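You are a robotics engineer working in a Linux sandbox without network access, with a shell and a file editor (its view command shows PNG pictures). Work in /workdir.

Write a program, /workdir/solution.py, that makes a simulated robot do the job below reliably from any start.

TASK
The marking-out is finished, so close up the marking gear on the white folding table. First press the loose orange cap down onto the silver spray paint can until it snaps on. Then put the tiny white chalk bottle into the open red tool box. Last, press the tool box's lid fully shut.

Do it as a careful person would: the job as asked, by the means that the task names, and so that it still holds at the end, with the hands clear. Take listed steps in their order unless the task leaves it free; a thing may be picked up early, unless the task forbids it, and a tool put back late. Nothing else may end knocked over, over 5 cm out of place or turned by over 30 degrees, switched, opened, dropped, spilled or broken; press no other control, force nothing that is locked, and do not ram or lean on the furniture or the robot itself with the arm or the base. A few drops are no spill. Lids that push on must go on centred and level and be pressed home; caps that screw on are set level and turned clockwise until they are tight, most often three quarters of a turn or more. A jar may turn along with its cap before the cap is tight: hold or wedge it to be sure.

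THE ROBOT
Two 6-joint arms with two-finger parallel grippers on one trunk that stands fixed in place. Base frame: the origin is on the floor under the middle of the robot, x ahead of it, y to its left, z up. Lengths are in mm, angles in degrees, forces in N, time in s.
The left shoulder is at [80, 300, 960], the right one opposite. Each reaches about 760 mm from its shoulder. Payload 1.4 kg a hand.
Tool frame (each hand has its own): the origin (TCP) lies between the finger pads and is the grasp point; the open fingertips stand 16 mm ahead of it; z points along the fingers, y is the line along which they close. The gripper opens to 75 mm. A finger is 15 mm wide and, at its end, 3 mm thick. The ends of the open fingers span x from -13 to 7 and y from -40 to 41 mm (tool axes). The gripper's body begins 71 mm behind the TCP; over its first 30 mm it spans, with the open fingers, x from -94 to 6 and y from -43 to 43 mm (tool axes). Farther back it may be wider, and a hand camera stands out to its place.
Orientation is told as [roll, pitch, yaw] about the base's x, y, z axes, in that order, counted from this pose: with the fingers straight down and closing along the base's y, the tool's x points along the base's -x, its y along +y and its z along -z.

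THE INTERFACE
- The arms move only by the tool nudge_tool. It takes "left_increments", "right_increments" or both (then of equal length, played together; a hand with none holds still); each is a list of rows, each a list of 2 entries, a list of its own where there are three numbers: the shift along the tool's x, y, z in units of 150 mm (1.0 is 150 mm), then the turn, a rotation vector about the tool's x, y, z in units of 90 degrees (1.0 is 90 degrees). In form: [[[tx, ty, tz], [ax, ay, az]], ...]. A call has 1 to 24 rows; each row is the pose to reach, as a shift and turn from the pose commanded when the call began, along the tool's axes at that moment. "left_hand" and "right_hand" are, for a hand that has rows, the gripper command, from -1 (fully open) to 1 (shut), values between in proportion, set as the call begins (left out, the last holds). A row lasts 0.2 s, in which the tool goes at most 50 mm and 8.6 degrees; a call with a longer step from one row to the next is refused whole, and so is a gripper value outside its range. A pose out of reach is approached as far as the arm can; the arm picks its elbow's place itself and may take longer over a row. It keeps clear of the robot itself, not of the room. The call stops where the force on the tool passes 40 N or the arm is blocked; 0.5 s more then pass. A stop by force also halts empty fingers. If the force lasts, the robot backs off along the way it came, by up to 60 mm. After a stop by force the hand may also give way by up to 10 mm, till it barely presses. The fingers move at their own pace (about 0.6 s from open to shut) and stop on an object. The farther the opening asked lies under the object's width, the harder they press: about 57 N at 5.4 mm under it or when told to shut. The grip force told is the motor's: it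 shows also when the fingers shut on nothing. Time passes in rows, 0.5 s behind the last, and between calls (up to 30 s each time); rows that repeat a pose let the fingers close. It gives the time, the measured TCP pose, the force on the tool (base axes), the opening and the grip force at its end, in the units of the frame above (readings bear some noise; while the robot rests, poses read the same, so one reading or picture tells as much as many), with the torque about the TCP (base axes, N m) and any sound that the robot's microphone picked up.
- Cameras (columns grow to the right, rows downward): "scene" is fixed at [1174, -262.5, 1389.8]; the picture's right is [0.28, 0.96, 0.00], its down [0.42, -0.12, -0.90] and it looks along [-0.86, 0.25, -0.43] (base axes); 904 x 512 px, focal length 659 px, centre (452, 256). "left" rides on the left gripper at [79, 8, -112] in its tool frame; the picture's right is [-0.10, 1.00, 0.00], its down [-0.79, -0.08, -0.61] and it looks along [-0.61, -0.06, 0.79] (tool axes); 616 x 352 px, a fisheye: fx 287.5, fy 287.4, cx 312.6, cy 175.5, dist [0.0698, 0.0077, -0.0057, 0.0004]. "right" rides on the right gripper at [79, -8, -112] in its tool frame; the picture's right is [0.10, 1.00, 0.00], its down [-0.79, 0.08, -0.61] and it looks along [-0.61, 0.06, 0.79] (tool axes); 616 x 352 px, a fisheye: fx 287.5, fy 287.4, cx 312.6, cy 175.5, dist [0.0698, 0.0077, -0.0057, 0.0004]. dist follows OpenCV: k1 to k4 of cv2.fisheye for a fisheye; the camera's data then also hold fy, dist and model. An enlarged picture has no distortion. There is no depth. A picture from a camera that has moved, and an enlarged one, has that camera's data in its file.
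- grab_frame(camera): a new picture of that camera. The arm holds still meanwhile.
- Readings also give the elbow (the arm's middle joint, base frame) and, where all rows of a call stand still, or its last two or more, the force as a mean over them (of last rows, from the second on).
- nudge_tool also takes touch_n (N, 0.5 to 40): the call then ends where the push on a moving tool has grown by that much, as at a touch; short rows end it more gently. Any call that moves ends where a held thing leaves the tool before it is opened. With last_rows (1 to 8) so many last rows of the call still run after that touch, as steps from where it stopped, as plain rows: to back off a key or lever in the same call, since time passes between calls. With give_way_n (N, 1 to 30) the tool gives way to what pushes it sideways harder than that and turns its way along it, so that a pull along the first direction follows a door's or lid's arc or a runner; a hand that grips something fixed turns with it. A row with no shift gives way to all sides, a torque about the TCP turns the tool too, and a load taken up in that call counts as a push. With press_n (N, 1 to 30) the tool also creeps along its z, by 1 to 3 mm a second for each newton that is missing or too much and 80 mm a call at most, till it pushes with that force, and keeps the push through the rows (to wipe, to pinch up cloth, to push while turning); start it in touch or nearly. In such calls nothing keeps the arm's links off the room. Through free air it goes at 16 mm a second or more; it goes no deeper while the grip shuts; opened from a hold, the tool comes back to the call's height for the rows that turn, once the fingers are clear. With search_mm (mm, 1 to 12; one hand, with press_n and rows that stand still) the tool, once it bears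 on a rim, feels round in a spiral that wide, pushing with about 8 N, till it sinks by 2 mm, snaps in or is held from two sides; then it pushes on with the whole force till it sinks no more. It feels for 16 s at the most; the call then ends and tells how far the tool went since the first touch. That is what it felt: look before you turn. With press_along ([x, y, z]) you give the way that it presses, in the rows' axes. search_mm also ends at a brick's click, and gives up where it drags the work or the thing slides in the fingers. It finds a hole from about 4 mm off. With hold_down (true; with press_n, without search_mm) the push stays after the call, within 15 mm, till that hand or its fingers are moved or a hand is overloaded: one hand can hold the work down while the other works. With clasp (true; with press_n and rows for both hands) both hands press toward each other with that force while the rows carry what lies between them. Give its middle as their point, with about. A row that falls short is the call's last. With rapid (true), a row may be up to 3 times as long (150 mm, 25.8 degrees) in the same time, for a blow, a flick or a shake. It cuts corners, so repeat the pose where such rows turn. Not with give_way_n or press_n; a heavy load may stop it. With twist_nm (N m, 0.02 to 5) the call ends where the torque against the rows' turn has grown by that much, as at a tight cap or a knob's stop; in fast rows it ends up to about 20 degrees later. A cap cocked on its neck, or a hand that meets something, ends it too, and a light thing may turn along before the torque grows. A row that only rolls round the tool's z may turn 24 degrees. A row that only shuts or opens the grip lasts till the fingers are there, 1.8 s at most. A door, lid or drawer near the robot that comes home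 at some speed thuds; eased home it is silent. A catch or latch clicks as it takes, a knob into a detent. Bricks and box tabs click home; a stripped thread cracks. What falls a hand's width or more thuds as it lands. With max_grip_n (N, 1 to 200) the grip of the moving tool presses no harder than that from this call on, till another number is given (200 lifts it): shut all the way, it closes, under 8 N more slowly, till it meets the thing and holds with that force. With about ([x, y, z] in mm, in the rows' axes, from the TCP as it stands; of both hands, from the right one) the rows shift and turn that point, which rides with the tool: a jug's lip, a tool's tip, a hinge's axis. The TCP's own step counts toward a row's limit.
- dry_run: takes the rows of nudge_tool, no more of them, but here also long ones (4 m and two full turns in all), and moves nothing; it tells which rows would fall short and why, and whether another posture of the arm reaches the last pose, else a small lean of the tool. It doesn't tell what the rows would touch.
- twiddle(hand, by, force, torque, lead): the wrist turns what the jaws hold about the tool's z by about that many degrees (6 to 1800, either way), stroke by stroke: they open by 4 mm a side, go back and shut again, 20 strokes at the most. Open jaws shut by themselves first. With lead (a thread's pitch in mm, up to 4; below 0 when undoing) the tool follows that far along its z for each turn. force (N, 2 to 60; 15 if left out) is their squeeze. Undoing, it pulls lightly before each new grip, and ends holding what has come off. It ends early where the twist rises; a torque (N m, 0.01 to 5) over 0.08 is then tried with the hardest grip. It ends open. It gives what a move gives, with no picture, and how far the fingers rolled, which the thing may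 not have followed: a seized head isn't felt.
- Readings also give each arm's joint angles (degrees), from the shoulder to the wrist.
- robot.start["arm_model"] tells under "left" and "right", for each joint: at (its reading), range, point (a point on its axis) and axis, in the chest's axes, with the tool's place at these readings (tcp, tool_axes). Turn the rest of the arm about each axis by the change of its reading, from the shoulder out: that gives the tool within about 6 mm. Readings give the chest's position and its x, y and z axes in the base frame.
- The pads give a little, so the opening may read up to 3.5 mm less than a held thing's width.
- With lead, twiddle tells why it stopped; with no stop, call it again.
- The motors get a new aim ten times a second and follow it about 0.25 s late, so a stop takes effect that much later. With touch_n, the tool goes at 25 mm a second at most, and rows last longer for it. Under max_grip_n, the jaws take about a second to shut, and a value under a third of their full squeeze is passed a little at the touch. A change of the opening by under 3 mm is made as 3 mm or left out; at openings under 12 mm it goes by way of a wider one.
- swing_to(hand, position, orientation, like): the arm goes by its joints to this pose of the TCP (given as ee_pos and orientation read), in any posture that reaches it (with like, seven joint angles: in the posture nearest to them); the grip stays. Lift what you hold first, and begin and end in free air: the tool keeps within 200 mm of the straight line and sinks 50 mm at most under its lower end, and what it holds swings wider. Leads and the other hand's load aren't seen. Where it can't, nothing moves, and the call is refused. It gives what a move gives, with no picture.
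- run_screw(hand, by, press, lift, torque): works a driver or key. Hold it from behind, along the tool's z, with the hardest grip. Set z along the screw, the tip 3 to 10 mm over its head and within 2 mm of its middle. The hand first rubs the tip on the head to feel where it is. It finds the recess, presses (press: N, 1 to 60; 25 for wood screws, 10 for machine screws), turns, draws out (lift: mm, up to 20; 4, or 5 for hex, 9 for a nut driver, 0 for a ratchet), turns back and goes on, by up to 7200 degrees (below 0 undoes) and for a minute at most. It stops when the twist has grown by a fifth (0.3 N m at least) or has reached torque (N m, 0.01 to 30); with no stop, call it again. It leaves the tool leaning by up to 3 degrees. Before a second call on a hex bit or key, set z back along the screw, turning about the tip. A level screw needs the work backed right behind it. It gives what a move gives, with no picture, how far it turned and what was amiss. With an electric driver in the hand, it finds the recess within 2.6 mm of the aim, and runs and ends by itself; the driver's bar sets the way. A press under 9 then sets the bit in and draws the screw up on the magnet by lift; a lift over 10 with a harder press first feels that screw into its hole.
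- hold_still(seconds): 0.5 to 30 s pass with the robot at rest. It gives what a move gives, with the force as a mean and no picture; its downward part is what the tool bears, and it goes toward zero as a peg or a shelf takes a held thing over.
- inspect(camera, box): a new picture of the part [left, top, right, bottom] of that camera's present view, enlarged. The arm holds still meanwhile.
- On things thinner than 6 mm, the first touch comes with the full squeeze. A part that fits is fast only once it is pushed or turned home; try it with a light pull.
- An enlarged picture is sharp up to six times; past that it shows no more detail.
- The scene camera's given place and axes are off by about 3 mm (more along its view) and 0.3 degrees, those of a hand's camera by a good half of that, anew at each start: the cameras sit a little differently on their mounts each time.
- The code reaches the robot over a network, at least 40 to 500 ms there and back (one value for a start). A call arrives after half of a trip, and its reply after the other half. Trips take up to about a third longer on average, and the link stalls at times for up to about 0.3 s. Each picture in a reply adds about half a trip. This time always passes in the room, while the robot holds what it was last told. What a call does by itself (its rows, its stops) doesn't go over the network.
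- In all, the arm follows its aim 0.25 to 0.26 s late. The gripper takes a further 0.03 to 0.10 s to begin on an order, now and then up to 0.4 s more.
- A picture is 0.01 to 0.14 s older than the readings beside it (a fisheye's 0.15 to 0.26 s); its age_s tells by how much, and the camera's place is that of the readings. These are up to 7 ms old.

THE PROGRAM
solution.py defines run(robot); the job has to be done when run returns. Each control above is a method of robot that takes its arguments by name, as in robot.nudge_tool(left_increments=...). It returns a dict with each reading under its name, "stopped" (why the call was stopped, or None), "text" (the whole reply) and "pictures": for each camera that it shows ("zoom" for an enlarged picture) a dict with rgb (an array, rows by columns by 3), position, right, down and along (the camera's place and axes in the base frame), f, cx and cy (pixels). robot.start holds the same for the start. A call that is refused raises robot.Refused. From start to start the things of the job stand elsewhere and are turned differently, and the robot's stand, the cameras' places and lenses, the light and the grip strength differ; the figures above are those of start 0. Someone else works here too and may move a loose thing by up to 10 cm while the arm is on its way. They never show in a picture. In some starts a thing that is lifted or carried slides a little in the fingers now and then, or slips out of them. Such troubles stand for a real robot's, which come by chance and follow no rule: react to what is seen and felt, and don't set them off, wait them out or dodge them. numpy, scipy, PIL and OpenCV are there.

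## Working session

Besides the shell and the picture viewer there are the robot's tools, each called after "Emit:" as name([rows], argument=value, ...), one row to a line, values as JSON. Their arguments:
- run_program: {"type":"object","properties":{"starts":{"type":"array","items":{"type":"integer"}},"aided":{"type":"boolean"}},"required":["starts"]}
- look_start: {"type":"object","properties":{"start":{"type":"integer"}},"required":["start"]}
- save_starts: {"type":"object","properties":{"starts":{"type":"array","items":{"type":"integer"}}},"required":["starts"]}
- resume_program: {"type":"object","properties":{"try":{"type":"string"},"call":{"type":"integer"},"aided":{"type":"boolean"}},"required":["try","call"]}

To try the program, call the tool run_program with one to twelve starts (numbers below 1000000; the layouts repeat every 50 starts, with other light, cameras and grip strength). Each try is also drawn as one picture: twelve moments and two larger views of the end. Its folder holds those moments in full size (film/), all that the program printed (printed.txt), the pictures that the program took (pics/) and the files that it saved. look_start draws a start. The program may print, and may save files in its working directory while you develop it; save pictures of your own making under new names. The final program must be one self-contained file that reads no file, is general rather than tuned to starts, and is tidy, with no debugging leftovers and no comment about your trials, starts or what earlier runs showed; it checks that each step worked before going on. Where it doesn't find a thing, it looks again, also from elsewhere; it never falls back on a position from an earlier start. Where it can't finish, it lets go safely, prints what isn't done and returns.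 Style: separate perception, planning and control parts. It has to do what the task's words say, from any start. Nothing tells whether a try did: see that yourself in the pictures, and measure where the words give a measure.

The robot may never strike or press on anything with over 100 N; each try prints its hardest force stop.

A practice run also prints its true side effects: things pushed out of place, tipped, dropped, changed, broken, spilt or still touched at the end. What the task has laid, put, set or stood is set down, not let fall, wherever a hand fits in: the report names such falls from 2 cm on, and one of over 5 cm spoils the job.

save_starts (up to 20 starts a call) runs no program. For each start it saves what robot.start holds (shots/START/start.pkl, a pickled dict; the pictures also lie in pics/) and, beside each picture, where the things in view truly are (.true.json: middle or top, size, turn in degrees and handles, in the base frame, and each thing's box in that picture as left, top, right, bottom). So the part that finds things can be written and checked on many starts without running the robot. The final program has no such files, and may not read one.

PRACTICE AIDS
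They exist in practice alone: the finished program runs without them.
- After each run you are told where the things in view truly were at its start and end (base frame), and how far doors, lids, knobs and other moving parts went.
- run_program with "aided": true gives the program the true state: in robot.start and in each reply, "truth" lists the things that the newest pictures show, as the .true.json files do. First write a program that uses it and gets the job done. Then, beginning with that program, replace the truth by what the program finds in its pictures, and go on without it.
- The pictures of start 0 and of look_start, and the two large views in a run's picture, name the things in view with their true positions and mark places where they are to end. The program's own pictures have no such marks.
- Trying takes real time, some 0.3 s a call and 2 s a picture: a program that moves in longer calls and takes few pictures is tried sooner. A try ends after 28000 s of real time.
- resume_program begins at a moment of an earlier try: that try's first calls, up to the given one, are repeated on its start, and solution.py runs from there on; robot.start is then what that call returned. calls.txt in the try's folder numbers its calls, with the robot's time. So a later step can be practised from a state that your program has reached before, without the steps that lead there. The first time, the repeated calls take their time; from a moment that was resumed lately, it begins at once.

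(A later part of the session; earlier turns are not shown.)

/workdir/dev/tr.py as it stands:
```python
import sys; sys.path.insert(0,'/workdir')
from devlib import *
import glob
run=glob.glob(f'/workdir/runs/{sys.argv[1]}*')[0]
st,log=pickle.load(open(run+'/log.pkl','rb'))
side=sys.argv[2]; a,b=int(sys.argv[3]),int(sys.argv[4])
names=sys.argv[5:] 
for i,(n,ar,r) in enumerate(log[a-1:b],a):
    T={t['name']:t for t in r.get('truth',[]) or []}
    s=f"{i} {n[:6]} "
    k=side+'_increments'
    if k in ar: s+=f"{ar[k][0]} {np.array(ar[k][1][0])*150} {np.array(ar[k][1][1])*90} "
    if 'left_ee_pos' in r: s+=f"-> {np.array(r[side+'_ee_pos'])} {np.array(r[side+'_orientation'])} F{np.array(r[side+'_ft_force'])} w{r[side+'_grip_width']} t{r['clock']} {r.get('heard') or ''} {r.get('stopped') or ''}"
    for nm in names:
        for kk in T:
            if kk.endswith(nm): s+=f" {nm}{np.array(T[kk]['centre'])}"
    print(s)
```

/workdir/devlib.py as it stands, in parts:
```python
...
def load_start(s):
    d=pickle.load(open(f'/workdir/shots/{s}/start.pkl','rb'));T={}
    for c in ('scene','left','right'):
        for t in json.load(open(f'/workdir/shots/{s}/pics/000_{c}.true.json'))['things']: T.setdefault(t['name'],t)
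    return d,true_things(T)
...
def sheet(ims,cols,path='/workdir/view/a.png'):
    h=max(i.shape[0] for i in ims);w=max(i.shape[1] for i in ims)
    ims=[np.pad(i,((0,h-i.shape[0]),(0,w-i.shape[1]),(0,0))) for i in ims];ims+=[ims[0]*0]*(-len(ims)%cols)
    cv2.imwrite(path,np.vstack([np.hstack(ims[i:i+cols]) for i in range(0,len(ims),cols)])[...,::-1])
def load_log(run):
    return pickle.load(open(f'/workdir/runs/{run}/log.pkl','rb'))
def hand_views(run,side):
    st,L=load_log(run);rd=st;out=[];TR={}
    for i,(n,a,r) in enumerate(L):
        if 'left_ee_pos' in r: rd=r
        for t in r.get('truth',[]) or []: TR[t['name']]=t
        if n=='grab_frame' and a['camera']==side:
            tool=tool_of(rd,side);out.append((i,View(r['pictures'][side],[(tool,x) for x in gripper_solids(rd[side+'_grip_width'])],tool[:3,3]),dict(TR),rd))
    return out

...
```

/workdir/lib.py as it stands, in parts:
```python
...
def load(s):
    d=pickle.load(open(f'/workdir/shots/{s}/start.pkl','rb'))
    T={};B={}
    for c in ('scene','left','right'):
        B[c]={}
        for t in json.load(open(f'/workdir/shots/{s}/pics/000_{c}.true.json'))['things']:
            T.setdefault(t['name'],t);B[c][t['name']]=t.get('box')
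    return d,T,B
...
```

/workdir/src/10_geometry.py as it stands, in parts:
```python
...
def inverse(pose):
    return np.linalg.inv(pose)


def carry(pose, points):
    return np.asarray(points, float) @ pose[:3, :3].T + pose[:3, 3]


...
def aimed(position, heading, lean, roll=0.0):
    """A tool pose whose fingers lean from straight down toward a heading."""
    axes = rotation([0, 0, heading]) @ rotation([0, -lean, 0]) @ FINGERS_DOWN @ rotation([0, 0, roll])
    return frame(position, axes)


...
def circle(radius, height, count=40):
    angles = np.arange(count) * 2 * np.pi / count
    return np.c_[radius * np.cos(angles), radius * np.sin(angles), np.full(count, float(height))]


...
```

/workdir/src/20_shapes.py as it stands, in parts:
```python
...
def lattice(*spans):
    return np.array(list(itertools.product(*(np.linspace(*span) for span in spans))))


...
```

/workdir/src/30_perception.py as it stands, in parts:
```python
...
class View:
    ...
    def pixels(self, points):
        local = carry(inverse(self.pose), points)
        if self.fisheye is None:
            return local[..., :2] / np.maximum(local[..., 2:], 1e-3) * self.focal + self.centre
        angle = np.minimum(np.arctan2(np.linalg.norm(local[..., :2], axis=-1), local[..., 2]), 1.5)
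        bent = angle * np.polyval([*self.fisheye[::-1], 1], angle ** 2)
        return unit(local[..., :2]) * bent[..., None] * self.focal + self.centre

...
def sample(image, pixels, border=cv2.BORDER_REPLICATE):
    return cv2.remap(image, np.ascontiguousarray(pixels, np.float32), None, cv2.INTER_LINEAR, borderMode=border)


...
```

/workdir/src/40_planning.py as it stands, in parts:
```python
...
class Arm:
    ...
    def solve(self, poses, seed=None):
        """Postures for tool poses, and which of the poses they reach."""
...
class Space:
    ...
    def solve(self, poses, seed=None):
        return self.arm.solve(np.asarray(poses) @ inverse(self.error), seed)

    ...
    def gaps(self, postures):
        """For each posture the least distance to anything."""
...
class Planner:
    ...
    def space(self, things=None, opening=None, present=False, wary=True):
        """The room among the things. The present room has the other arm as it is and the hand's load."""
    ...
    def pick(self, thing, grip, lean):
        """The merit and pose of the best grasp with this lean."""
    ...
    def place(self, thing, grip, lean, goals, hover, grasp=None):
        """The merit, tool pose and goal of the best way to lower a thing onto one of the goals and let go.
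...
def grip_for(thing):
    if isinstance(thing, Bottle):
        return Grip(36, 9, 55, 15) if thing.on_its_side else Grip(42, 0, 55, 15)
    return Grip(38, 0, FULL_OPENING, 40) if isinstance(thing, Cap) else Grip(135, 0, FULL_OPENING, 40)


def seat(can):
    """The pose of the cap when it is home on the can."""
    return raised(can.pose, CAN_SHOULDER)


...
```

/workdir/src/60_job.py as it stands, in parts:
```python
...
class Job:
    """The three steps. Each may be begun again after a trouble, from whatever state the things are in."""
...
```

```bash
cd /workdir; for s in 0 1 4; do echo == $s; cut -c1-150 runs/018_start$s/debug.txt | grep -v "check" | head -50; done
```

```text
== 0
[0 7s] box tool box [580.2 -38.5  -0.2 105. ] err [0.2 1.5 0. ] 0.86(0.5) 0.41(0.3) 0.74(0.4) [ 0.8  1.8  5.6 -0.3  0.2 -0.2] [-1.1 -0.7 -0.9  1.6  2.
[8 12s] found cap [305.9  99.  740.    0.    0. ] err [-4.1 -1.   0. ] 0.77(0.4) 1.04(1.0) 1.05(1.0)
[8 19s] found can [406.1  97.8 740.    0.    0. ] err [-2.9 -1.2  0.5] 0.63(0.6) 0.58(0.9) 0.49(0.5)
[8 27s] found bottle [264.8 -17.  740.    0.    0. ] err [-6.2 -2.   0.5] 0.51(0.8) 0.44(1.0) 0.57(1.0)
[8 28s] plan left [13.8, 11.2] 10 [304.3  99.2 778. ] z[-0.12, -0.12, -0.98]
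[10 28s] grip left_hand -1.0 74.9 0.1 [198.6, 140.0, 1010.1]
[19 29s] grip left_hand 1.0 66.1 33.6 [304.6, 102.2, 775.0]
[21 29s] held cap [302.4 101.4 763.3   0.1   0.8] err [-4.2 -0.7  1.3] 0.82(0.7)
[23 30s] held cap [409.   97.7 970.    1.6  -3.5] err [-0.7 -1.1  6.9] 0.73(0.7)
[27 30s] held cap [403.6 100.1 954.4  -0.   -0.4] err [0.4 1.1 8.4] 0.87(0.7)
[31 31s] held cap [404.6 101.3 924.7   0.1   0.1] err [-1.4  0.3  6.7] 0.83(0.8)
[37 31s] held cap [407.2  99.9 912.5  -0.   -0.3] err [-0.9  0.9  5.5] 0.86(0.7)
[54 33s] held cap [406.9  94.8 960.7   0.8   0.6] err [-2.9  1.4  1.7] 0.84(0.8)
[57 34s] held cap [405.7  99.7 954.9   0.2  -0.5] err [-2.6  1.6  1.9] 0.86(0.7)
[59 34s] held cap [406.6  99.3 929.5  -0.1  -0.4] err [-2.6  1.4  1.5] 0.86(0.7)
[63 34s] held cap [405.9 100.4 911.4  -0.1  -0. ] err [-3.1  1.5  1.4] 0.84(0.8)
[66 34s] press 2.0 [-0.6  0.3  1.8] 
[67 34s] press 5.0 [-0.6 -0.   0.9] 
[68 34s] press 8.0 [-0.3  0.5  0.2] 
[69 34s] press 11.0 [-0.4  0.5 -0.4] 
[70 34s] EVENT snap None
[70 34s] press 14.0 [-0.8  0.3 -1.8] snap
[72 34s] grip left_hand -1.0 74.9 0.1 [405.3, 99.4, 939.4]
[74 37s] plan right [12.9, 27.3] 50 [268.1 -12.9 782. ] z[0.0, 0.77, -0.64]
[77 37s] grip right_hand -0.47 54.9 0.2 [258.1, -329.6, 1065.3]
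[86 38s] grip right_hand 1.0 32.9 10.4 [270.0, -11.1, 784.4]
[88 38s] held bottle [263.8 -18.6 759.5   1.6   1.8] err [-2.1 -0.6  2. ] 0.40(0.8)
[91 39s] held bottle [582.4  26.5 771.1   2.1   0. ] err [-1.6 -3.9  3.6] 0.52(0.8)
[94 39s] held bottle [581.9  25.  771.1   4.5  -2.5] err [-4.7 -5.9  5.4] 0.40(0.8)
[97 39s] held bottle [583.1  28.3 754.8  -4.    1.9] err [-2.7 -1.1  4.2] 0.51(0.8)
[103 40s] held bottle [581.5  26.1 747.5  -1.6   1.2] err [-1.8 -1.8  3. ] 0.52(0.8)
[105 40s] grip right_hand -0.47 54.9 0.0 [586.5, 34.2, 790.0]
[107 41s] plan right [-inf, 35.0] [ 729.7 -235.4 1018.5] z[0.91, -0.0, -0.42][ 603.5 -235.3  999.7] z[1.0, -0.0, -0.03][ 434.1 -232.6  868.5] z[0.91, 
[108 41s] grip right_hand -0.07 39.9 0.0 [571.7, -7.6, 822.6]
[115 41s] grip right_hand 1.0 5.2 56.5 [726.2, -238.2, 1022.6]
[117 41s] grip right_hand 0.33 25.5 0.1 [602.9, -236.4, 1012.4]
[119 41s] EVENT click None
[127 45s] plan right [30.5, 32.7] [ 498.4 -100.6  938. ] z[0.37, 0.2, -0.91]
[130 45s] grip right_hand 1.0 0.0 12.5 [273.5, -139.2, 1014.8]
[137 46s] press 2.0 [-2.7 -1.7 -0.6] click
[138 46s] press 5.0 [-2.9 -1.9 -1.2] click
[139 46s] press 8.0 [-3.  -1.7 -1.9] click
[140 46s] press 11.0 [-2.9 -1.5 -2.5] click
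[141 46s] press 14.0 [-2.9 -1.  -2.8] click
[153 51s] end
== 1
[0 5s] box tool box [539.9  53.8   0.4 105. ] err [ 9.9 -6.2  0. ] 0.80(0.8) 0.68(0.4) 0.88(0.5) [ 0.4 -1.4  1.6 -0.1 -0.   0. ] [-1.6  7.   7.5  2.1 
[7 11s] found cap [263.1 197.6 740.    0.    0. ] err [ 3.1 -2.4  0. ] 0.90(0.7) 1.03(1.0) 1.06(1.0)
[7 17s] found can [354.7 231.4 740.    0.    0. ] err [2.7 0.4 0.5] 0.67(0.8) 0.42(0.5) 0.56(0.9)
[7 25s] found bottle [194.4  14.2 740.    0.    0. ] err [ 1.4 -2.8  0.5] 0.53(1.0) 0.19(1.0) 0.41(0.7)
[7 26s] plan left [19.2, 9.3] -30 [261.6 198.4 778. ] z[0.0, 0.5, -0.87]
[10 26s] grip left_hand -1.0 75.0 0.1 [200.3, 140.6, 1009.6]
[20 27s] grip left_hand 1.0 67.0 32.7 [251.1, 201.5, 773.8]
[22 28s] held cap [257.1 202.9 760.7   3.2   2.2] err [ 1.1 -0.7 -1.4] 0.80(0.9)
[28 30s] held cap [352.9 232.7 958.3   1.1   1.7] err [-6.3 -0.9  9.3] 0.79(0.8)
[31 30s] held cap [353.1 230.4 955.9   0.6   0.6] err [-6.6 -2.   8.9] 0.77(0.8)
[34 30s] held cap [354.7 232.9 928.1   1.   -0.5] err [-6.6 -1.6  9.1] 0.78(0.8)
[40 31s] held cap [352.9 228.8 914.2  -1.6  -0.3] err [-6.2 -0.4  8.2] 0.77(0.8)
[53 33s] held cap [354.6 226.5 961.8  -1.5   0.3] err [-5.3 -1.7  9.8] 0.77(0.8)
[56 33s] held cap [354.5 229.7 958.2   0.5   0.1] err [-5.5 -2.5 11.2] 0.77(0.8)
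[59 34s] held cap [354.2 231.1 927.    0.9   0.1] err [-5.8 -3.4 10. ] 0.79(0.8)
[74 36s] held cap [352.5 232.1 958.9   0.2   1. ] err [-5.  -3.   9.9] 0.78(0.8)
[76 36s] held cap [351.8 232.3 955.7   0.4   0.3] err [-6.  -2.9 10.7] 0.77(0.8)
[81 37s] held cap [354.4 233.  924.2   0.6  -0.2] err [-4.7 -3.2  8.2] 0.77(0.8)
[87 37s] held cap [353.5 229.9 913.4  -1.7  -0.9] err [-4.9 -0.3  7.4] 0.79(0.8)
[100 39s] held cap [354.4 229.  958.4  -0.6   0.4] err [-4.4 -1.7  8.4] 0.77(0.8)
[103 39s] held cap [354.9 230.6 955.    0.   -0.4] err [-4.3 -1.4  8. ] 0.75(0.7)
[106 40s] held cap [353.  231.  928.4  -0.    0. ] err [-4.  -1.   7.4] 0.74(0.8)
[112 40s] held cap [354.7 228.4 912.9  -1.5  -0.5] err [-4.6 -0.9  6.9] 0.77(0.8)
[128 44s] held cap [354.1 229.7 957.2  -1.1   0.5] err [-4.7 -1.7  8.2] 0.75(0.7)
[130 44s] held cap [353.5 231.7 954.3   0.1   0.1] err [-4.5 -2.4  9.3] 0.75(0.7)
[133 45s] held cap [352.7 231.7 928.3   0.1   0.1] err [-5.2 -2.3  9.3] 0.76(0.7)
[139 45s] held cap [352.9 228.3 914.   -1.2  -0.4] err [-5.2 -1.1  8. ] 0.74(0.7)
[152 49s] held cap [352.1 231.2 963.6   0.8  -0.3] err [-6.  -1.2 10.6] 0.73(0.7)
[155 49s] held cap [351.4 233.1 955.9   0.4   0.1] err [-5.5 -1.  10.9] 0.75(0.7)
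[158 50s] held cap [351.8 232.8 928.2   0.3  -0.1] err [-5.3 -1.3 11.2] 0.75(0.7)
[164 50s] held cap [351.9 229.5 915.2  -1.5  -0.2] err [-5.2 -0.8 10.2] 0.87(0.8)
[168 51s] held cap [260.7 203.5 763.6   4.1  -0.2] err [-0.4  0.5 -0.5] 0.88(0.9)
[171 52s] held cap [257.4 195.1 761.2   0.7   1. ] err [-0.1 -0.2 -1.8] 0.88(0.9)
[173 52s] end
== 4
[0 4s] box tool box [586.2 -40.3   0.9 105. ] err [ 6.2 -0.3  0. ] 0.72(0.7) 0.46(0.4) 0.62(0.4) [-0.4  1.9  1.2 -0.5 -0.1  0.1] [-1.  -0.2  1.  -0.9 
[9 8s] found cap [310.6  95.6 740.    0.    0. ] err [ 0.6 -4.4  0. ] 1.03(1.0) 1.04(1.0) 1.07(1.0)
[9 15s] found can [422.3  89.5 740.    0.    0. ] err [ 1.3 -0.5  0.5] 0.54(1.0) 0.63(0.8) 0.34(0.2)
[9 22s] found bottle [ 442.2 -147.5  740.     0.     0. ] err [ 3.2 -2.5  0.5] 0.52(1.0) 0.51(0.9) 0.68(1.0)
[9 24s] plan right [20.9, 23.4] 50 [313.6  99.8 778. ] z[0.38, 0.66, -0.64]
[11 24s] grip right_hand -1.0 75.0 0.1 [340.6, -138.7, 1011.0]
[20 25s] grip right_hand 1.0 66.5 36.2 [307.8, 112.1, 789.7]
[22 25s] held cap [310.8  98.  758.1  -0.7   1. ] err [1.3 3.3 2.1] 0.82(0.9)
[25 26s] held cap [425.5  94.2 956.1  -0.1  -0.1] err [ 2.4 -0.7  0.1] 0.86(0.9)
[29 26s] held cap [423.6  89.1 953.3  -0.1   0.5] err [ 3.8 -0.9  0.3] 0.86(0.9)
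[33 27s] held cap [423.3  88.  928.1  -0.6   0.4] err [3.5 0.3 1.1] 0.87(0.9)
[37 27s] held cap [423.7  90.8 911.5  -0.1   0.2] err [2.8 0.9 0.5] 0.86(0.9)
[39 27s] press 2.0 [0.2 0.  0.7] 
[40 27s] press 5.0 [-1.2  0.5 -0.5] 
[41 27s] press 8.0 [-0.4 -0.9 -2.2] 
[42 27s] press 11.0 [-1.5 -1.2 -3.6] 
[43 27s] EVENT snap None
[43 27s] press 14.0 [-2.1 -1.2 -6.2] snap
[45 27s] grip right_hand -1.0 75.0 0.0 [418.7, 98.7, 954.9]
[47 28s] plan right [-inf, 14.1] 50 [ 442.7 -145.8  782. ] z[0.77, 0.0, -0.64]
[48 28s] grip right_hand -0.47 55.0 0.1 [387.2, 65.9, 990.2]
[57 29s] grip right_hand 1.0 32.9 9.9 [437.9, -140.7, 789.4]
[59 30s] held bottle [ 433.2 -150.9  756.3   -0.    -2.6] err [-1.5 -0.9 -0.2] 0.42(0.8)
[62 30s] held bottle [582.5  23.8 769.7   6.   -2.3] err [ 2.9 -4.2  4. ] 0.45(0.9)
[77 33s] held bottle [585.3 -37.8 762.6  -6.6   2.5] err [ 5.9 -0.5  3.8] 0.54(0.8)
[82 33s] held bottle [584.  -43.1 767.6   4.9  -2.1] err [ 3.6 -5.3  7. ] 0.40(0.8)
[88 33s] held bottle [584.3 -37.6 749.8  -4.6   2.5] err [4.9 0.5 4.1] 0.56(0.8)
[94 33s] held bottle [585.1 -37.  748.    0.4   0.4] err [5.4 0.7 3.5] 0.50(0.8)
[96 33s] grip right_hand -0.47 54.8 0.1 [581.5, -31.5, 793.9]
[98 34s] plan right [13.7, 35.9] [ 731.3 -238.6 1018.5] z[0.91, -0.01, -0.42][ 605.1 -237.5  999.7] z[1.0, -0.01, -0.03][ 435.7 -233.3  868.5] z[0.9, 
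[99 34s] grip right_hand -0.07 39.8 0.1 [567.0, -69.1, 824.0]
[106 35s] grip right_hand 1.0 5.2 6.6 [725.4, -238.0, 1025.6]
[108 35s] grip right_hand 0.33 25.3 0.0 [600.0, -235.0, 1013.7]
[110 35s] EVENT click None
[117 39s] plan right [30.2, 32.7] [ 505.1 -102.6  938. ] z[0.37, 0.2, -0.91]
[120 39s] grip right_hand 1.0 0.0 23.3 [208.2, -135.7, 1013.3]
[129 40s] press 2.0 [-3.6  1.6  0.2] click
[130 40s] press 5.0 [-3.7  1.4 -0.4] click
[131 40s] press 8.0 [-3.2  0.3 -1.3] click
[132 40s] press 11.0 [-2.9 -0.4 -2.1] click
[133 40s] press 14.0 [-2.9 -0.2 -3.1] click
[145 44s] end
```

```bash
cd /workdir; python dev/tr.py 018_start1 left 20 45 cap can; python dev/tr.py 018_start0 left 22 40 cap can
```

```text
20 nudge_ 1 [0 0 0] [0 0 0] -> [251.1 201.5 773.8] [ -0.8  27.8 -89.8] F[-1.2 -0.2 -0.7] w67.0 t52.4   cap[259. 200. 769.] can[352. 231. 842.]
21 nudge_ 3 [ 11.8  -2.1 -20.7] [ 0.6 -0.1 -0. ] -> [249.6 202.7 795.3] [ -1.3  28.3 -90.1] F[ 1.8 -2.2 -3.4] w67.0 t53.6   cap[257. 202. 790.] can[352. 231. 842.]
22 grab_f  cap[257. 202. 790.] can[352. 231. 842.]
23 nudge_ 24 [  24.1  161.7 -225.3] [  42.5  -18.4 -153.9] -> [ 418.3  119.4 1003.7] [-7.1  1.5 68.2] F[-3.5  1.  -1.9] w67.0 t59.9   cap[421. 124. 993.] can[352. 231. 842.]
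24 nudge_ 7 [-83.8  92.7  -2.4] [  0.4  20.4 -38. ] -> [362.4 231.8 991.4] [  1.5  24.7 106.5] F[ 5.4 -0.4  1.4] w67.0 t61.9   cap[360. 232. 977.] can[352. 231. 842.]
25 grab_f  cap[360. 232. 977.] can[352. 231. 842.]
26 inspec  cap[360. 233. 977.] can[352. 231. 842.]
27 grab_f  cap[360. 233. 977.] can[352. 231. 842.]
28 grab_f  cap[360. 233. 977.] can[352. 231. 842.]
29 nudge_ 2 [-3.7 -0.9  5.2] [0.8 1.1 0.6] -> [362.1 232.8 986.3] [  0.7  25.5 106. ] F[ 2.8 -0.5  0.8] w67.0 t64.8   cap[360. 233. 972.] can[352. 231. 842.]
30 nudge_ 1 [ 1.1  0.7 -1.4] [0.3 0.6 0.4] -> [362.  231.6 988.2] [  0.3  26.2 105.4] F[5.3 1.7 1.2] w67.0 t65.6   cap[360. 232. 974.] can[352. 231. 842.]
31 grab_f  cap[360. 232. 975.] can[352. 231. 842.]
32 nudge_ 5 [-15.3  -1.   25.6] [-0.3  0.2 -0. ] -> [361.7 233.  962.8] [ -0.3  26.7 104.7] F[ 0.3 -0.2  0.1] w67.0 t67.6   cap[360. 234. 949.] can[352. 231. 842.]
33 nudge_ 1 [-1.6 -0.   1.3] [-0.   0.2 -0.2] -> [362.4 234.2 961.1] [ -0.4  26.7 104.9] F[ 2.6 -0.1  1.1] w67.0 t68.4   cap[361. 234. 947.] can[352. 231. 842.]
34 grab_f  cap[361. 234. 947.] can[352. 231. 842.]
35 nudge_ 3 [-6.7  0.5 13.7] [-0.4  0.3 -0.4] -> [360.  231.2 949.5] [  0.8  27.9 105.4] F[2.5 0.2 5. ] w67.0 t70.1   cap[358. 230. 936.] can[352. 231. 843.]
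36 nudge_ 1 [-4.3 -1.5  3.3] [ 0.3 -0.3 -0.1] -> [360.4 231.6 948.6] [  0.9  28.9 105.8] F[1.4 0.7 5.4] w67.0 t70.9   cap[358. 230. 935.] can[353. 230. 843.]
37 nudge_ 1 [-3.8 -1.1  2.7] [ 0.3 -1.1  0.1] -> [360.3 231.4 948. ] [  0.8  28.9 105.7] F[-2.6 -0.3  4.5] w67.0 t71.7   cap[359. 230. 935.] can[353. 231. 843.]
38 nudge_ 1 [-3.7 -1.2  2.2] [ 0.2 -1.1  0.1] -> [360.8 231.9 947.5] [  0.8  28.8 105.9] F[-0.2  0.3  7.5] w67.0 t72.4   cap[359. 230. 935.] can[353. 231. 843.]
39 nudge_ 1 [-3.2 -0.7  2. ] [ 0.1 -1.   0.2] -> [360.7 231.6 947.2] [  0.6  28.9 105.5] F[-0.8  0.5  7.3] w67.0 t73.2   cap[359. 230. 934.] can[353. 230. 843.]
40 grab_f  cap[359. 230. 934.] can[353. 230. 843.]
41 nudge_ 2 [ 18.4   5.2 -13.2] [-1.1  4.8 -0.2] -> [359.3 229.7 948.7] [  0.8  29.4 105.4] F[-1.4  0.1 -0.2] w67.0 t74.4   cap[358. 230. 934.] can[352. 231. 842.]
42 nudge_ 3 [ 29.8   2.4 -50.9] [-0.2  0.5  0.1] -> [ 357.   229.8 1000.3] [  1.6  29.4 105.8] F[-4.6 -1.3 -2.6] w67.0 t75.6   cap[355. 229. 986.] can[352. 231. 842.]
43 nudge_ 16 [ 47.4 177.1  27.9] [-22.8 -22.9 103.8] -> [ 202.1  128.5 1006.1] [-0.6 -3.   0.4] F[ 0.4 -0.5 -2.5] w67.0 t79.9   cap[211. 132. 997.] can[352. 231. 842.]
44 nudge_ 1 [-0.3  1.8 -1. ] [ 0.2 -0.4  0.4] -> [ 202.4  130.1 1008. ] [-1.  -3.5 -0.3] F[ 1.6 -2.8  1.3] w67.0 t80.7   cap[ 211.  133. 1000.] can[352. 231. 842.]
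45 nudge_ -> [ 202.5  130.3 1008.4] [-1.  -3.6 -0.3] F[ 1.5 -1.1 -0.2] w67.0 t82.8   cap[ 211.  133. 1000.] can[352. 231. 842.]
22 nudge_ 22 [  11.3   75.4 -203.1] [ -24.6   -0.6 -101.7] -> [402.   98.  996.7] [ -0.8 -13.7 -25.6] F[-3.8  3.4 -2.3] w66.1 t64.2   cap[408.  98. 991.] can[409.  99. 842.]
23 grab_f  cap[408.  98. 991.] can[409.  99. 842.]
24 nudge_ 3 [ 7.2  1.  10.2] [ 3.2  2.1 -0.6] -> [397.1  99.6 985.5] [ -3.4 -11.6 -25. ] F[ 2.3 -1.3  2.4] w66.1 t66.3   cap[402.  98. 979.] can[409.  99. 842.]
25 nudge_ 1 [-0.2  0.9  2.7] [0.3 0.3 0.1] -> [397.9 100.  984.6] [ -3.7 -11.5 -25.3] F[-1.9  0.1  0. ] w66.1 t67.3   cap[402.  98. 978.] can[409.  99. 842.]
26 nudge_ 1 [0.1 0.3 2. ] [ 0.1  0.2 -0.1] -> [398.7 100.9 980.4] [ -3.9 -10.9 -25.1] F[-6.4  2.3 -2.9] w66.1 t68.3   cap[403.  99. 974.] can[409.  99. 842.]
27 grab_f  cap[403.  99. 974.] can[409.  99. 842.]
28 nudge_ 4 [ 3.8  3.2 22.9] [-0.3  0.2 -0.7] -> [399.8 100.6 958.3] [ -3.9 -10.8 -24.9] F[ 0.4 -1.   2. ] w66.1 t70.7   cap[404.  99. 952.] can[409.  99. 842.]
29 nudge_ 1 [0.3 1.1 3.3] [ 0.1  0.2 -0.3] -> [401.1 101.9 956.2] [ -4.2 -10.9 -24.5] F[-0.9 -0.2  1.1] w66.1 t71.7   cap[406. 100. 950.] can[409.  99. 842.]
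30 nudge_ 1 [ 0.5 -0.4  1.6] [-0.1  0.3 -0. ] -> [400.8 101.9 953.1] [ -4.1 -10.3 -24.3] F[-2.2  0.3  0.7] w66.1 t72.6   cap[406. 101. 946.] can[409.  99. 842.]
31 grab_f  cap[406. 101. 946.] can[409.  99. 842.]
32 nudge_ 2 [ 0.2  0.2 10.4] [ 0.1 -0.5  0.4] -> [402.9 100.7 944.9] [ -4.2 -10.9 -24.4] F[-0.2 -0.4  1.3] w66.1 t74.6   cap[408.  99. 939.] can[409.  99. 842.]
33 nudge_ 1 [1.5 0.1 4.6] [-0.   0.4  0.1] -> [403.2 100.2 941. ] [ -4.2 -11.1 -24.7] F[0.1 1.2 2.4] w66.1 t75.6   cap[408.  99. 935.] can[409.  99. 842.]
34 nudge_ 1 [1.3 0.1 1.5] [-0.1  0.5 -0.1] -> [402.6  99.8 941. ] [ -4.1 -11.  -24.7] F[-2.7  1.6  1.1] w66.1 t76.6   cap[408.  99. 935.] can[409.  99. 842.]
35 nudge_ 1 [1.  0.6 1.5] [ 0.   0.5 -0.1] -> [402.6  99.7 940.7] [ -4.2 -11.  -24.8] F[-5.3  2.   0.7] w66.1 t77.5   cap[408.  99. 935.] can[409.  99. 842.]
36 nudge_ 1 [1.  0.6 1.2] [-0.1  0.4 -0.2] -> [403.2 100.4 940.8] [ -4.1 -10.7 -24.6] F[ 2.6 -1.3  3.3] w66.1 t78.6   cap[408.  99. 935.] can[409.  99. 842.]
37 grab_f  cap[408.  99. 935.] can[409.  99. 842.]
38 nudge_ 1 [ 1.4 -0.2  2.2] [ 0.1  0.2 -0. ] -> [403.1 100.3 940.6] [ -4.1 -10.8 -24.6] F[ 3.3 -3.   8.1] w66.1 t80.1   cap[408.  99. 935.] can[409.  99. 842.]
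39 nudge_ 1 [ 1.3 -0.1  2. ] [ 0.1  0.3 -0. ] -> [403.3 100.4 940.3] [ -4.2 -10.7 -24.5] F[ 1.8 -1.   8.4] w66.1 t81.1   cap[408.  99. 935.] can[409.  99. 842.]
40 nudge_ 1 [ 1.4 -0.2  1.8] [0.  0.2 0.1] -> [402.8 100.1 940.3] [ -4.2 -10.8 -24.6] F[ 1.5 -0.7  7.1] w66.1 t82.0   cap[408.  99. 934.] can[409.  99. 842.]
```

```bash
cd /workdir; cat > dev/pics.py <<'E'
import sys; sys.path.insert(0,'/workdir')
from devlib import *
import glob
run=glob.glob(f'/workdir/runs/{sys.argv[1]}*')[0]
st,log=pickle.load(open(run+'/log.pkl','rb'))
ims=[]
for a in sys.argv[3:]:
    i=int(a); r=log[i-1][2] if i else st
    for c,p in r['pictures'].items():
        im=p['rgb']; k=616/im.shape[1]
        im=cv2.resize(im,None,fx=k,fy=k,interpolation=cv2.INTER_AREA)[:460]
        cv2.putText(im,f"{i} {c}",(4,16),0,.5,(255,255,0),1); ims.append(im)
sheet(ims,int(sys.argv[2]))
E
python dev/pics.py 018_start1 2 26 27 28 34; grep -E "^\[(25|28|31|34) " runs/018_start1/debug.txt | cut -c1-200
```

```text
[25 28s] check tool box [534.8  57.7   0.6 105. ] err [ 4.8 -2.3  0. ] 0.74(0.2) [-0.2 -1.7 -0.3  2.5  1.1  0.5]
[25 28s] check can [352.1 230.1 740.    0.    0. ] err [ 0.1 -0.9  0.5] 0.00(0.0)
[25 28s] check bottle [194.3  15.  740.    0.    0. ] err [ 1.3 -2.   0.5] 0.10(0.4)
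[28 29s] check tool box [535.6  58.    0.2 105. ] err [ 5.6 -2.   0. ] 0.77(0.9) 0.72(0.3) 0.73(0.6) [-0.5  1.3  4.1  0.   0.1 -0.1] [ 0.5 -0.8  1.   2.5  0.7  0.2] [ 0.4 -3.   0.5  0.6 -0.2  0.3]
[28 29s] check can [352.9 232.4 740.    0.    0. ] err [0.9 1.4 0.5] 0.79(0.5) 0.00(0.0) 0.56(1.0)
[28 30s] check bottle [192.5  15.1 740.    0.    0. ] err [-0.5 -1.9  0.5] 0.50(0.5) 0.15(0.4) 0.43(0.8)
[28 30s] held cap [352.9 232.7 958.3   1.1   1.7] err [-6.3 -0.9  9.3] 0.79(0.8)
[31 30s] check tool box [535.   58.7   0.5 105. ] err [ 5.  -1.3  0. ] 0.76(0.3) [ 0.2 -1.5  0.1  0.8  0.8  0.4]
[31 30s] check can [352.9 232.4 740.    0.    0. ] err [0.9 1.4 0.5] 0.00(0.0)
[31 30s] check bottle [192.6  16.2 740.    0.    0. ] err [-0.4 -0.8  0.5] 0.14(0.4)
[31 30s] held cap [353.1 230.4 955.9   0.6   0.6] err [-6.6 -2.   8.9] 0.77(0.8)
[34 30s] check tool box [534.9  60.5   0.  105. ] err [4.9 0.5 0. ] 0.75(0.2) [ 0.5 -0.4 -0.1  0.7 -0.8 -0.4]
[34 30s] check can [352.9 232.4 740.    0.    0. ] err [0.9 1.4 0.5] 0.00(0.0)
[34 30s] check bottle [192.1  15.6 740.    0.    0. ] err [-0.9 -1.4  0.5] 0.12(0.1)
[34 30s] held cap [354.7 232.9 928.1   1.   -0.5] err [-6.6 -1.6  9.1] 0.78(0.8)
```

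View /workdir/view/a.png

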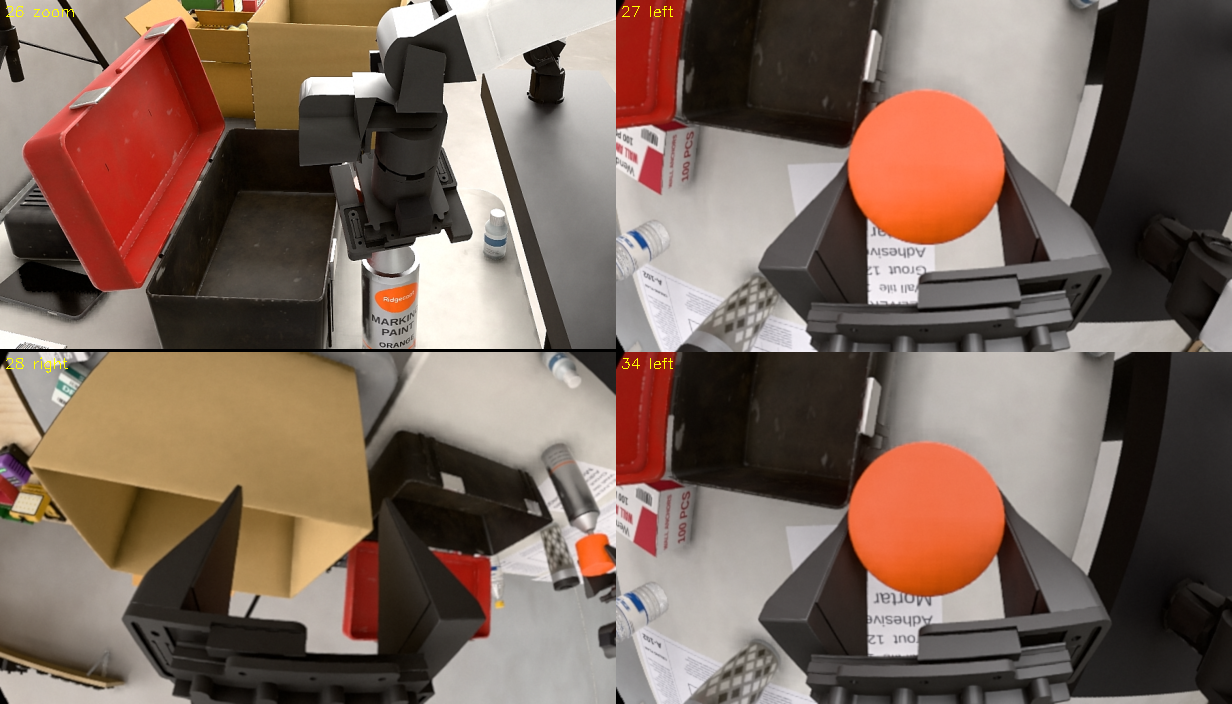

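```bash
cd /workdir; cat > dev/t1.py <<'E'
import sys; sys.path.insert(0,'/workdir')
from devlib import *
st,log=pickle.load(open('runs/018_start1/log.pkl','rb'))
class R: 
    start=st
    class Refused(Exception): pass
job=Job(R())
sc=job.scene
sc.box.state[:]=[530,60,0,105]; sc.cap.state[:2]=[260,200]; sc.can.state[:2]=[352,231]; sc.bottle.state[:2]=[193,17]; sc.lost=set()
h=job.hands[1];p=job.planners[h];sp=p.space()
for pos,hd,ln in (([255,335,1065],-10,24),([255,300,1065],-35,24),([255,320,1065],-40,24),([240,300,1065],-45,24),([230,300,1065],-45,24),([250,290,1065],-45,20),([230,290,1070],-50,25),([250,320,1070],-50,25)):
    s=p.side
    q,ok=sp.solve(aimed([pos[0],s*pos[1],pos[2]],s*hd,ln)); print(pos,hd,ln,q.round(),ok,sp.gaps(q))
for hand in job.hands:
    p=job.planners[hand]; g=grip_for(sc.cap)
    print(hand.side,[(l,round(float(p.pick(sc.cap,g,l)[0]),0),round(float(p.place(sc.cap,g,l,[seat(sc.can)],54)[0]),0)) for l in range(-40,70,10)])
E
python dev/t1.py; python dev/tr.py 018_start4 right 58 66; python - <<'E'
import pickle
st,log=pickle.load(open('/workdir/runs/018_start4/log.pkl','rb'))
for i,(n,a,r) in enumerate(log,1):
    if 'out of reach' in r['text']: print(i,r['text'][:400],r['right_joint angles'])
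E
```

```text
[255, 335, 1065] -10 24 [[-13. -24. 104.  78.  81. -21.]] [ True] [28.8]
[255, 300, 1065] -35 24 [[ -5. -23. 103.  81.  75. -38.]] [ True] [28.8]
[255, 320, 1065] -40 24 [[-12. -21. 101.  81.  71. -50.]] [False] [29.9]
[240, 300, 1065] -45 24 [[ -7. -24. 103.  81.  71. -49.]] [False] [30.8]
[230, 300, 1065] -45 24 [[ -7. -26. 104.  81.  71. -50.]] [False] [31.8]
[250, 290, 1065] -45 20 [[ -0. -20. 100.  81.  76. -44.]] [False] [30.3]
[230, 290, 1070] -50 25 [[ -5. -25. 102.  81.  70. -52.]] [False] [38.2]
[250, 320, 1070] -50 25 [[-14. -20.  99.  81.  68. -62.]] [False] [38.1]
left [(-40, 17.0, 19.0), (-30, 23.0, 18.0), (-20, 24.0, 17.0), (-10, 24.0, 14.0), (0, 22.0, 11.0), (10, 13.0, 20.0), (20, -inf, 24.0), (30, -inf, 24.0), (40, -inf, 23.0), (50, -inf, 23.0), (60, -inf, 22.0)]
right [(-40, -inf, -inf), (-30, -inf, -inf), (-20, -inf, -inf), (-10, -inf, -inf), (0, -inf, -inf), (10, -inf, -inf), (20, -inf, -inf), (30, -inf, -inf), (40, -inf, -inf), (50, 7.0, 20.0), (60, 9.0, 22.0)]
58 nudge_ 4 [-20.1   0.2 -17.1] [ 0.3  0.1 -0. ] -> [ 432.8 -143.8  806.6] [  1.7 -51.   -2.2] F[ 0.3  0.5 -2.4] w32.9 t99.3  
59 grab_f 
60 nudge_ 18 [-86.1 172.3 110.3] [-57.4   5.1 -48.4] -> [580.2  28.7 824.9] [  1.  -47.9  73. ] F[-10.   -2.7   1.5] w32.9 t104.6  
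61 nudge_ 1 [ 2.4 -0.2  2.9] [-0.5 -0.4  0. ] -> [577.7  28.7 816.3] [  2.5 -47.8  72.3] F[-7.2 -2.9 -0.9] w32.9 t105.5  
62 grab_f 
63 nudge_ 3 [-1.9 -1.8  6.8] [0.  7.3 1.3] -> [587.6  34.1 825.7] [  1.6 -43.7  72.5] F[-8.  -4.5 -0.2] w32.9 t107.5  
64 nudge_ 1 [6.6 2.8 7.3] [-0.6  1.9  0.6] -> [580.8  32.1 807.5] [  3.8 -41.1  70.9] F[-7.2 -3.2  1.5] w32.9 t108.4  
65 nudge_ 1 [-5.7 -1.5 -1.4] [ 0.3 -0.2 -0.4] -> [581.   32.1 809.7] [  3.7 -41.2  71. ] F[-5.6 -3.1  1.5] w32.9 t109.3  
66 nudge_ 11 [-134.9   11.8 -156.7] [  9.4 -15.   -9.2] -> [577.5  33.4 991.5] [-14.5 -52.8  84.4] F[-5.2 -2.4 -4.8] w32.9 t112.2  
65 clock: 109.3
left_ee_pos: [257.5, 339.8, 1059.4]
left_orientation: [1.5, -22.7, -11.1]
left_ft_force: [0.1, -0.1, -0.7]
left_ft_torque: [0.0, 0.02, 0.07]
left_grip_width: 75.0
left_finger_force: 0.0
left_joint angles: [-12.9, -22.9, 0.0, 104.4, 77.0, 82.4, -22.3]
left_elbow: [-20.9, 281.1, 1203.0]
right_ee_pos: [581.0, 32.1, 809.7]
right_orientation: [3.7, -41.2, 71.0]
right_ft_force: [-5.6, -3.1, [26.9, 79.6, 0.0, 19.5, 51.3, 59.7, -37.3]
```

```bash
cd /workdir; cat > dev/t2.py <<'E'
import sys; sys.path.insert(0,'/workdir')
from devlib import *
st,log=pickle.load(open('runs/018_start1/log.pkl','rb'))
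class R: 
    start=st
    class Refused(Exception): pass
job=Job(R())
L=[load_start(s)[1] for s in range(30)]
for hd in (10,20,30,40):
  for ln in (24,30,36,42,48):
    row=[]
    for h in job.hands:
        p=job.planners[h]; s=p.side
        pose=aimed([260,s*320,1065],-s*hd,ln); q,ok=h.arm.solve(pose)
        cam,tool=h.first_view,h.first_pose
        def see(pts): return sample(cam.clear,cam.pixels(carry(tool@inverse(pose),pts))[None],cv2.BORDER_CONSTANT)[0].mean()
        top=[see(np.vstack([circle(33,z,8) for z in (130,166,200,240,275)])+T['can'].foot) for T in L if 'can' in T]
        low=[see(np.vstack([circle(33,z,8) for z in (0,56)])+T['cap'].foot) for T in L if 'cap' in T]
        bx=[see(carry(T['tool box'].pose,lattice((-100,100,2),(-200,200,5),(0,123,2)))) for T in L]
        row.append(f"{ok[0]} top {np.mean(top):.2f} min {np.min(top):.2f} cap {np.mean(low):.2f} box {np.mean(bx):.2f}")
    print(hd,ln,*row,sep=' | ')
E
python dev/t2.py
```

```text
10 | 24 | True top 0.91 min 0.56 cap 0.76 box 0.80 | True top 0.97 min 0.75 cap 1.00 box 0.81
10 | 30 | True top 0.95 min 0.67 cap 0.51 box 0.90 | True top 0.98 min 0.68 cap 0.97 box 0.91
10 | 36 | True top 0.98 min 0.77 cap 0.25 box 0.96 | True top 0.98 min 0.59 cap 0.79 box 0.95
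10 | 42 | True top 0.99 min 0.83 cap 0.09 box 0.98 | True top 0.97 min 0.49 cap 0.51 box 0.95
10 | 48 | True top 0.99 min 0.82 cap 0.01 box 0.93 | True top 0.97 min 0.39 cap 0.19 box 0.89
20 | 24 | True top 0.65 min 0.22 cap 0.90 box 0.70 | True top 0.86 min 0.20 cap 1.00 box 0.77
20 | 30 | True top 0.78 min 0.45 cap 0.73 box 0.82 | True top 0.92 min 0.48 cap 1.00 box 0.86
20 | 36 | True top 0.88 min 0.62 cap 0.45 box 0.91 | True top 0.96 min 0.67 cap 1.00 box 0.91
20 | 42 | True top 0.95 min 0.78 cap 0.20 box 0.96 | True top 0.99 min 0.84 cap 0.95 box 0.95
20 | 48 | True top 0.98 min 0.88 cap 0.07 box 0.94 | True top 1.00 min 0.95 cap 0.71 box 0.90
30 | 24 | True top 0.37 min 0.00 cap 0.96 box 0.70 | True top 0.48 min 0.01 cap 1.00 box 0.79
30 | 30 | True top 0.53 min 0.09 cap 0.86 box 0.78 | True top 0.66 min 0.14 cap 1.00 box 0.86
30 | 36 | True top 0.69 min 0.35 cap 0.63 box 0.89 | True top 0.82 min 0.34 cap 1.00 box 0.94
30 | 42 | True top 0.82 min 0.56 cap 0.35 box 0.92 | True top 0.91 min 0.55 cap 1.00 box 0.93
30 | 48 | True top 0.91 min 0.75 cap 0.13 box 0.96 | True top 0.97 min 0.71 cap 0.90 box 0.91
40 | 24 | False top 0.51 min 0.00 cap 0.99 box 0.74 | False top 0.18 min 0.00 cap 1.00 box 0.79
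40 | 30 | False top 0.58 min 0.12 cap 0.94 box 0.81 | False top 0.31 min 0.01 cap 1.00 box 0.88
40 | 36 | True top 0.68 min 0.30 cap 0.78 box 0.91 | True top 0.52 min 0.18 cap 1.00 box 0.93
40 | 42 | True top 0.78 min 0.49 cap 0.47 box 0.97 | True top 0.73 min 0.46 cap 1.00 box 0.95
40 | 48 | True top 0.87 min 0.68 cap 0.18 box 0.96 | True top 0.88 min 0.71 cap 0.98 box 0.90
```

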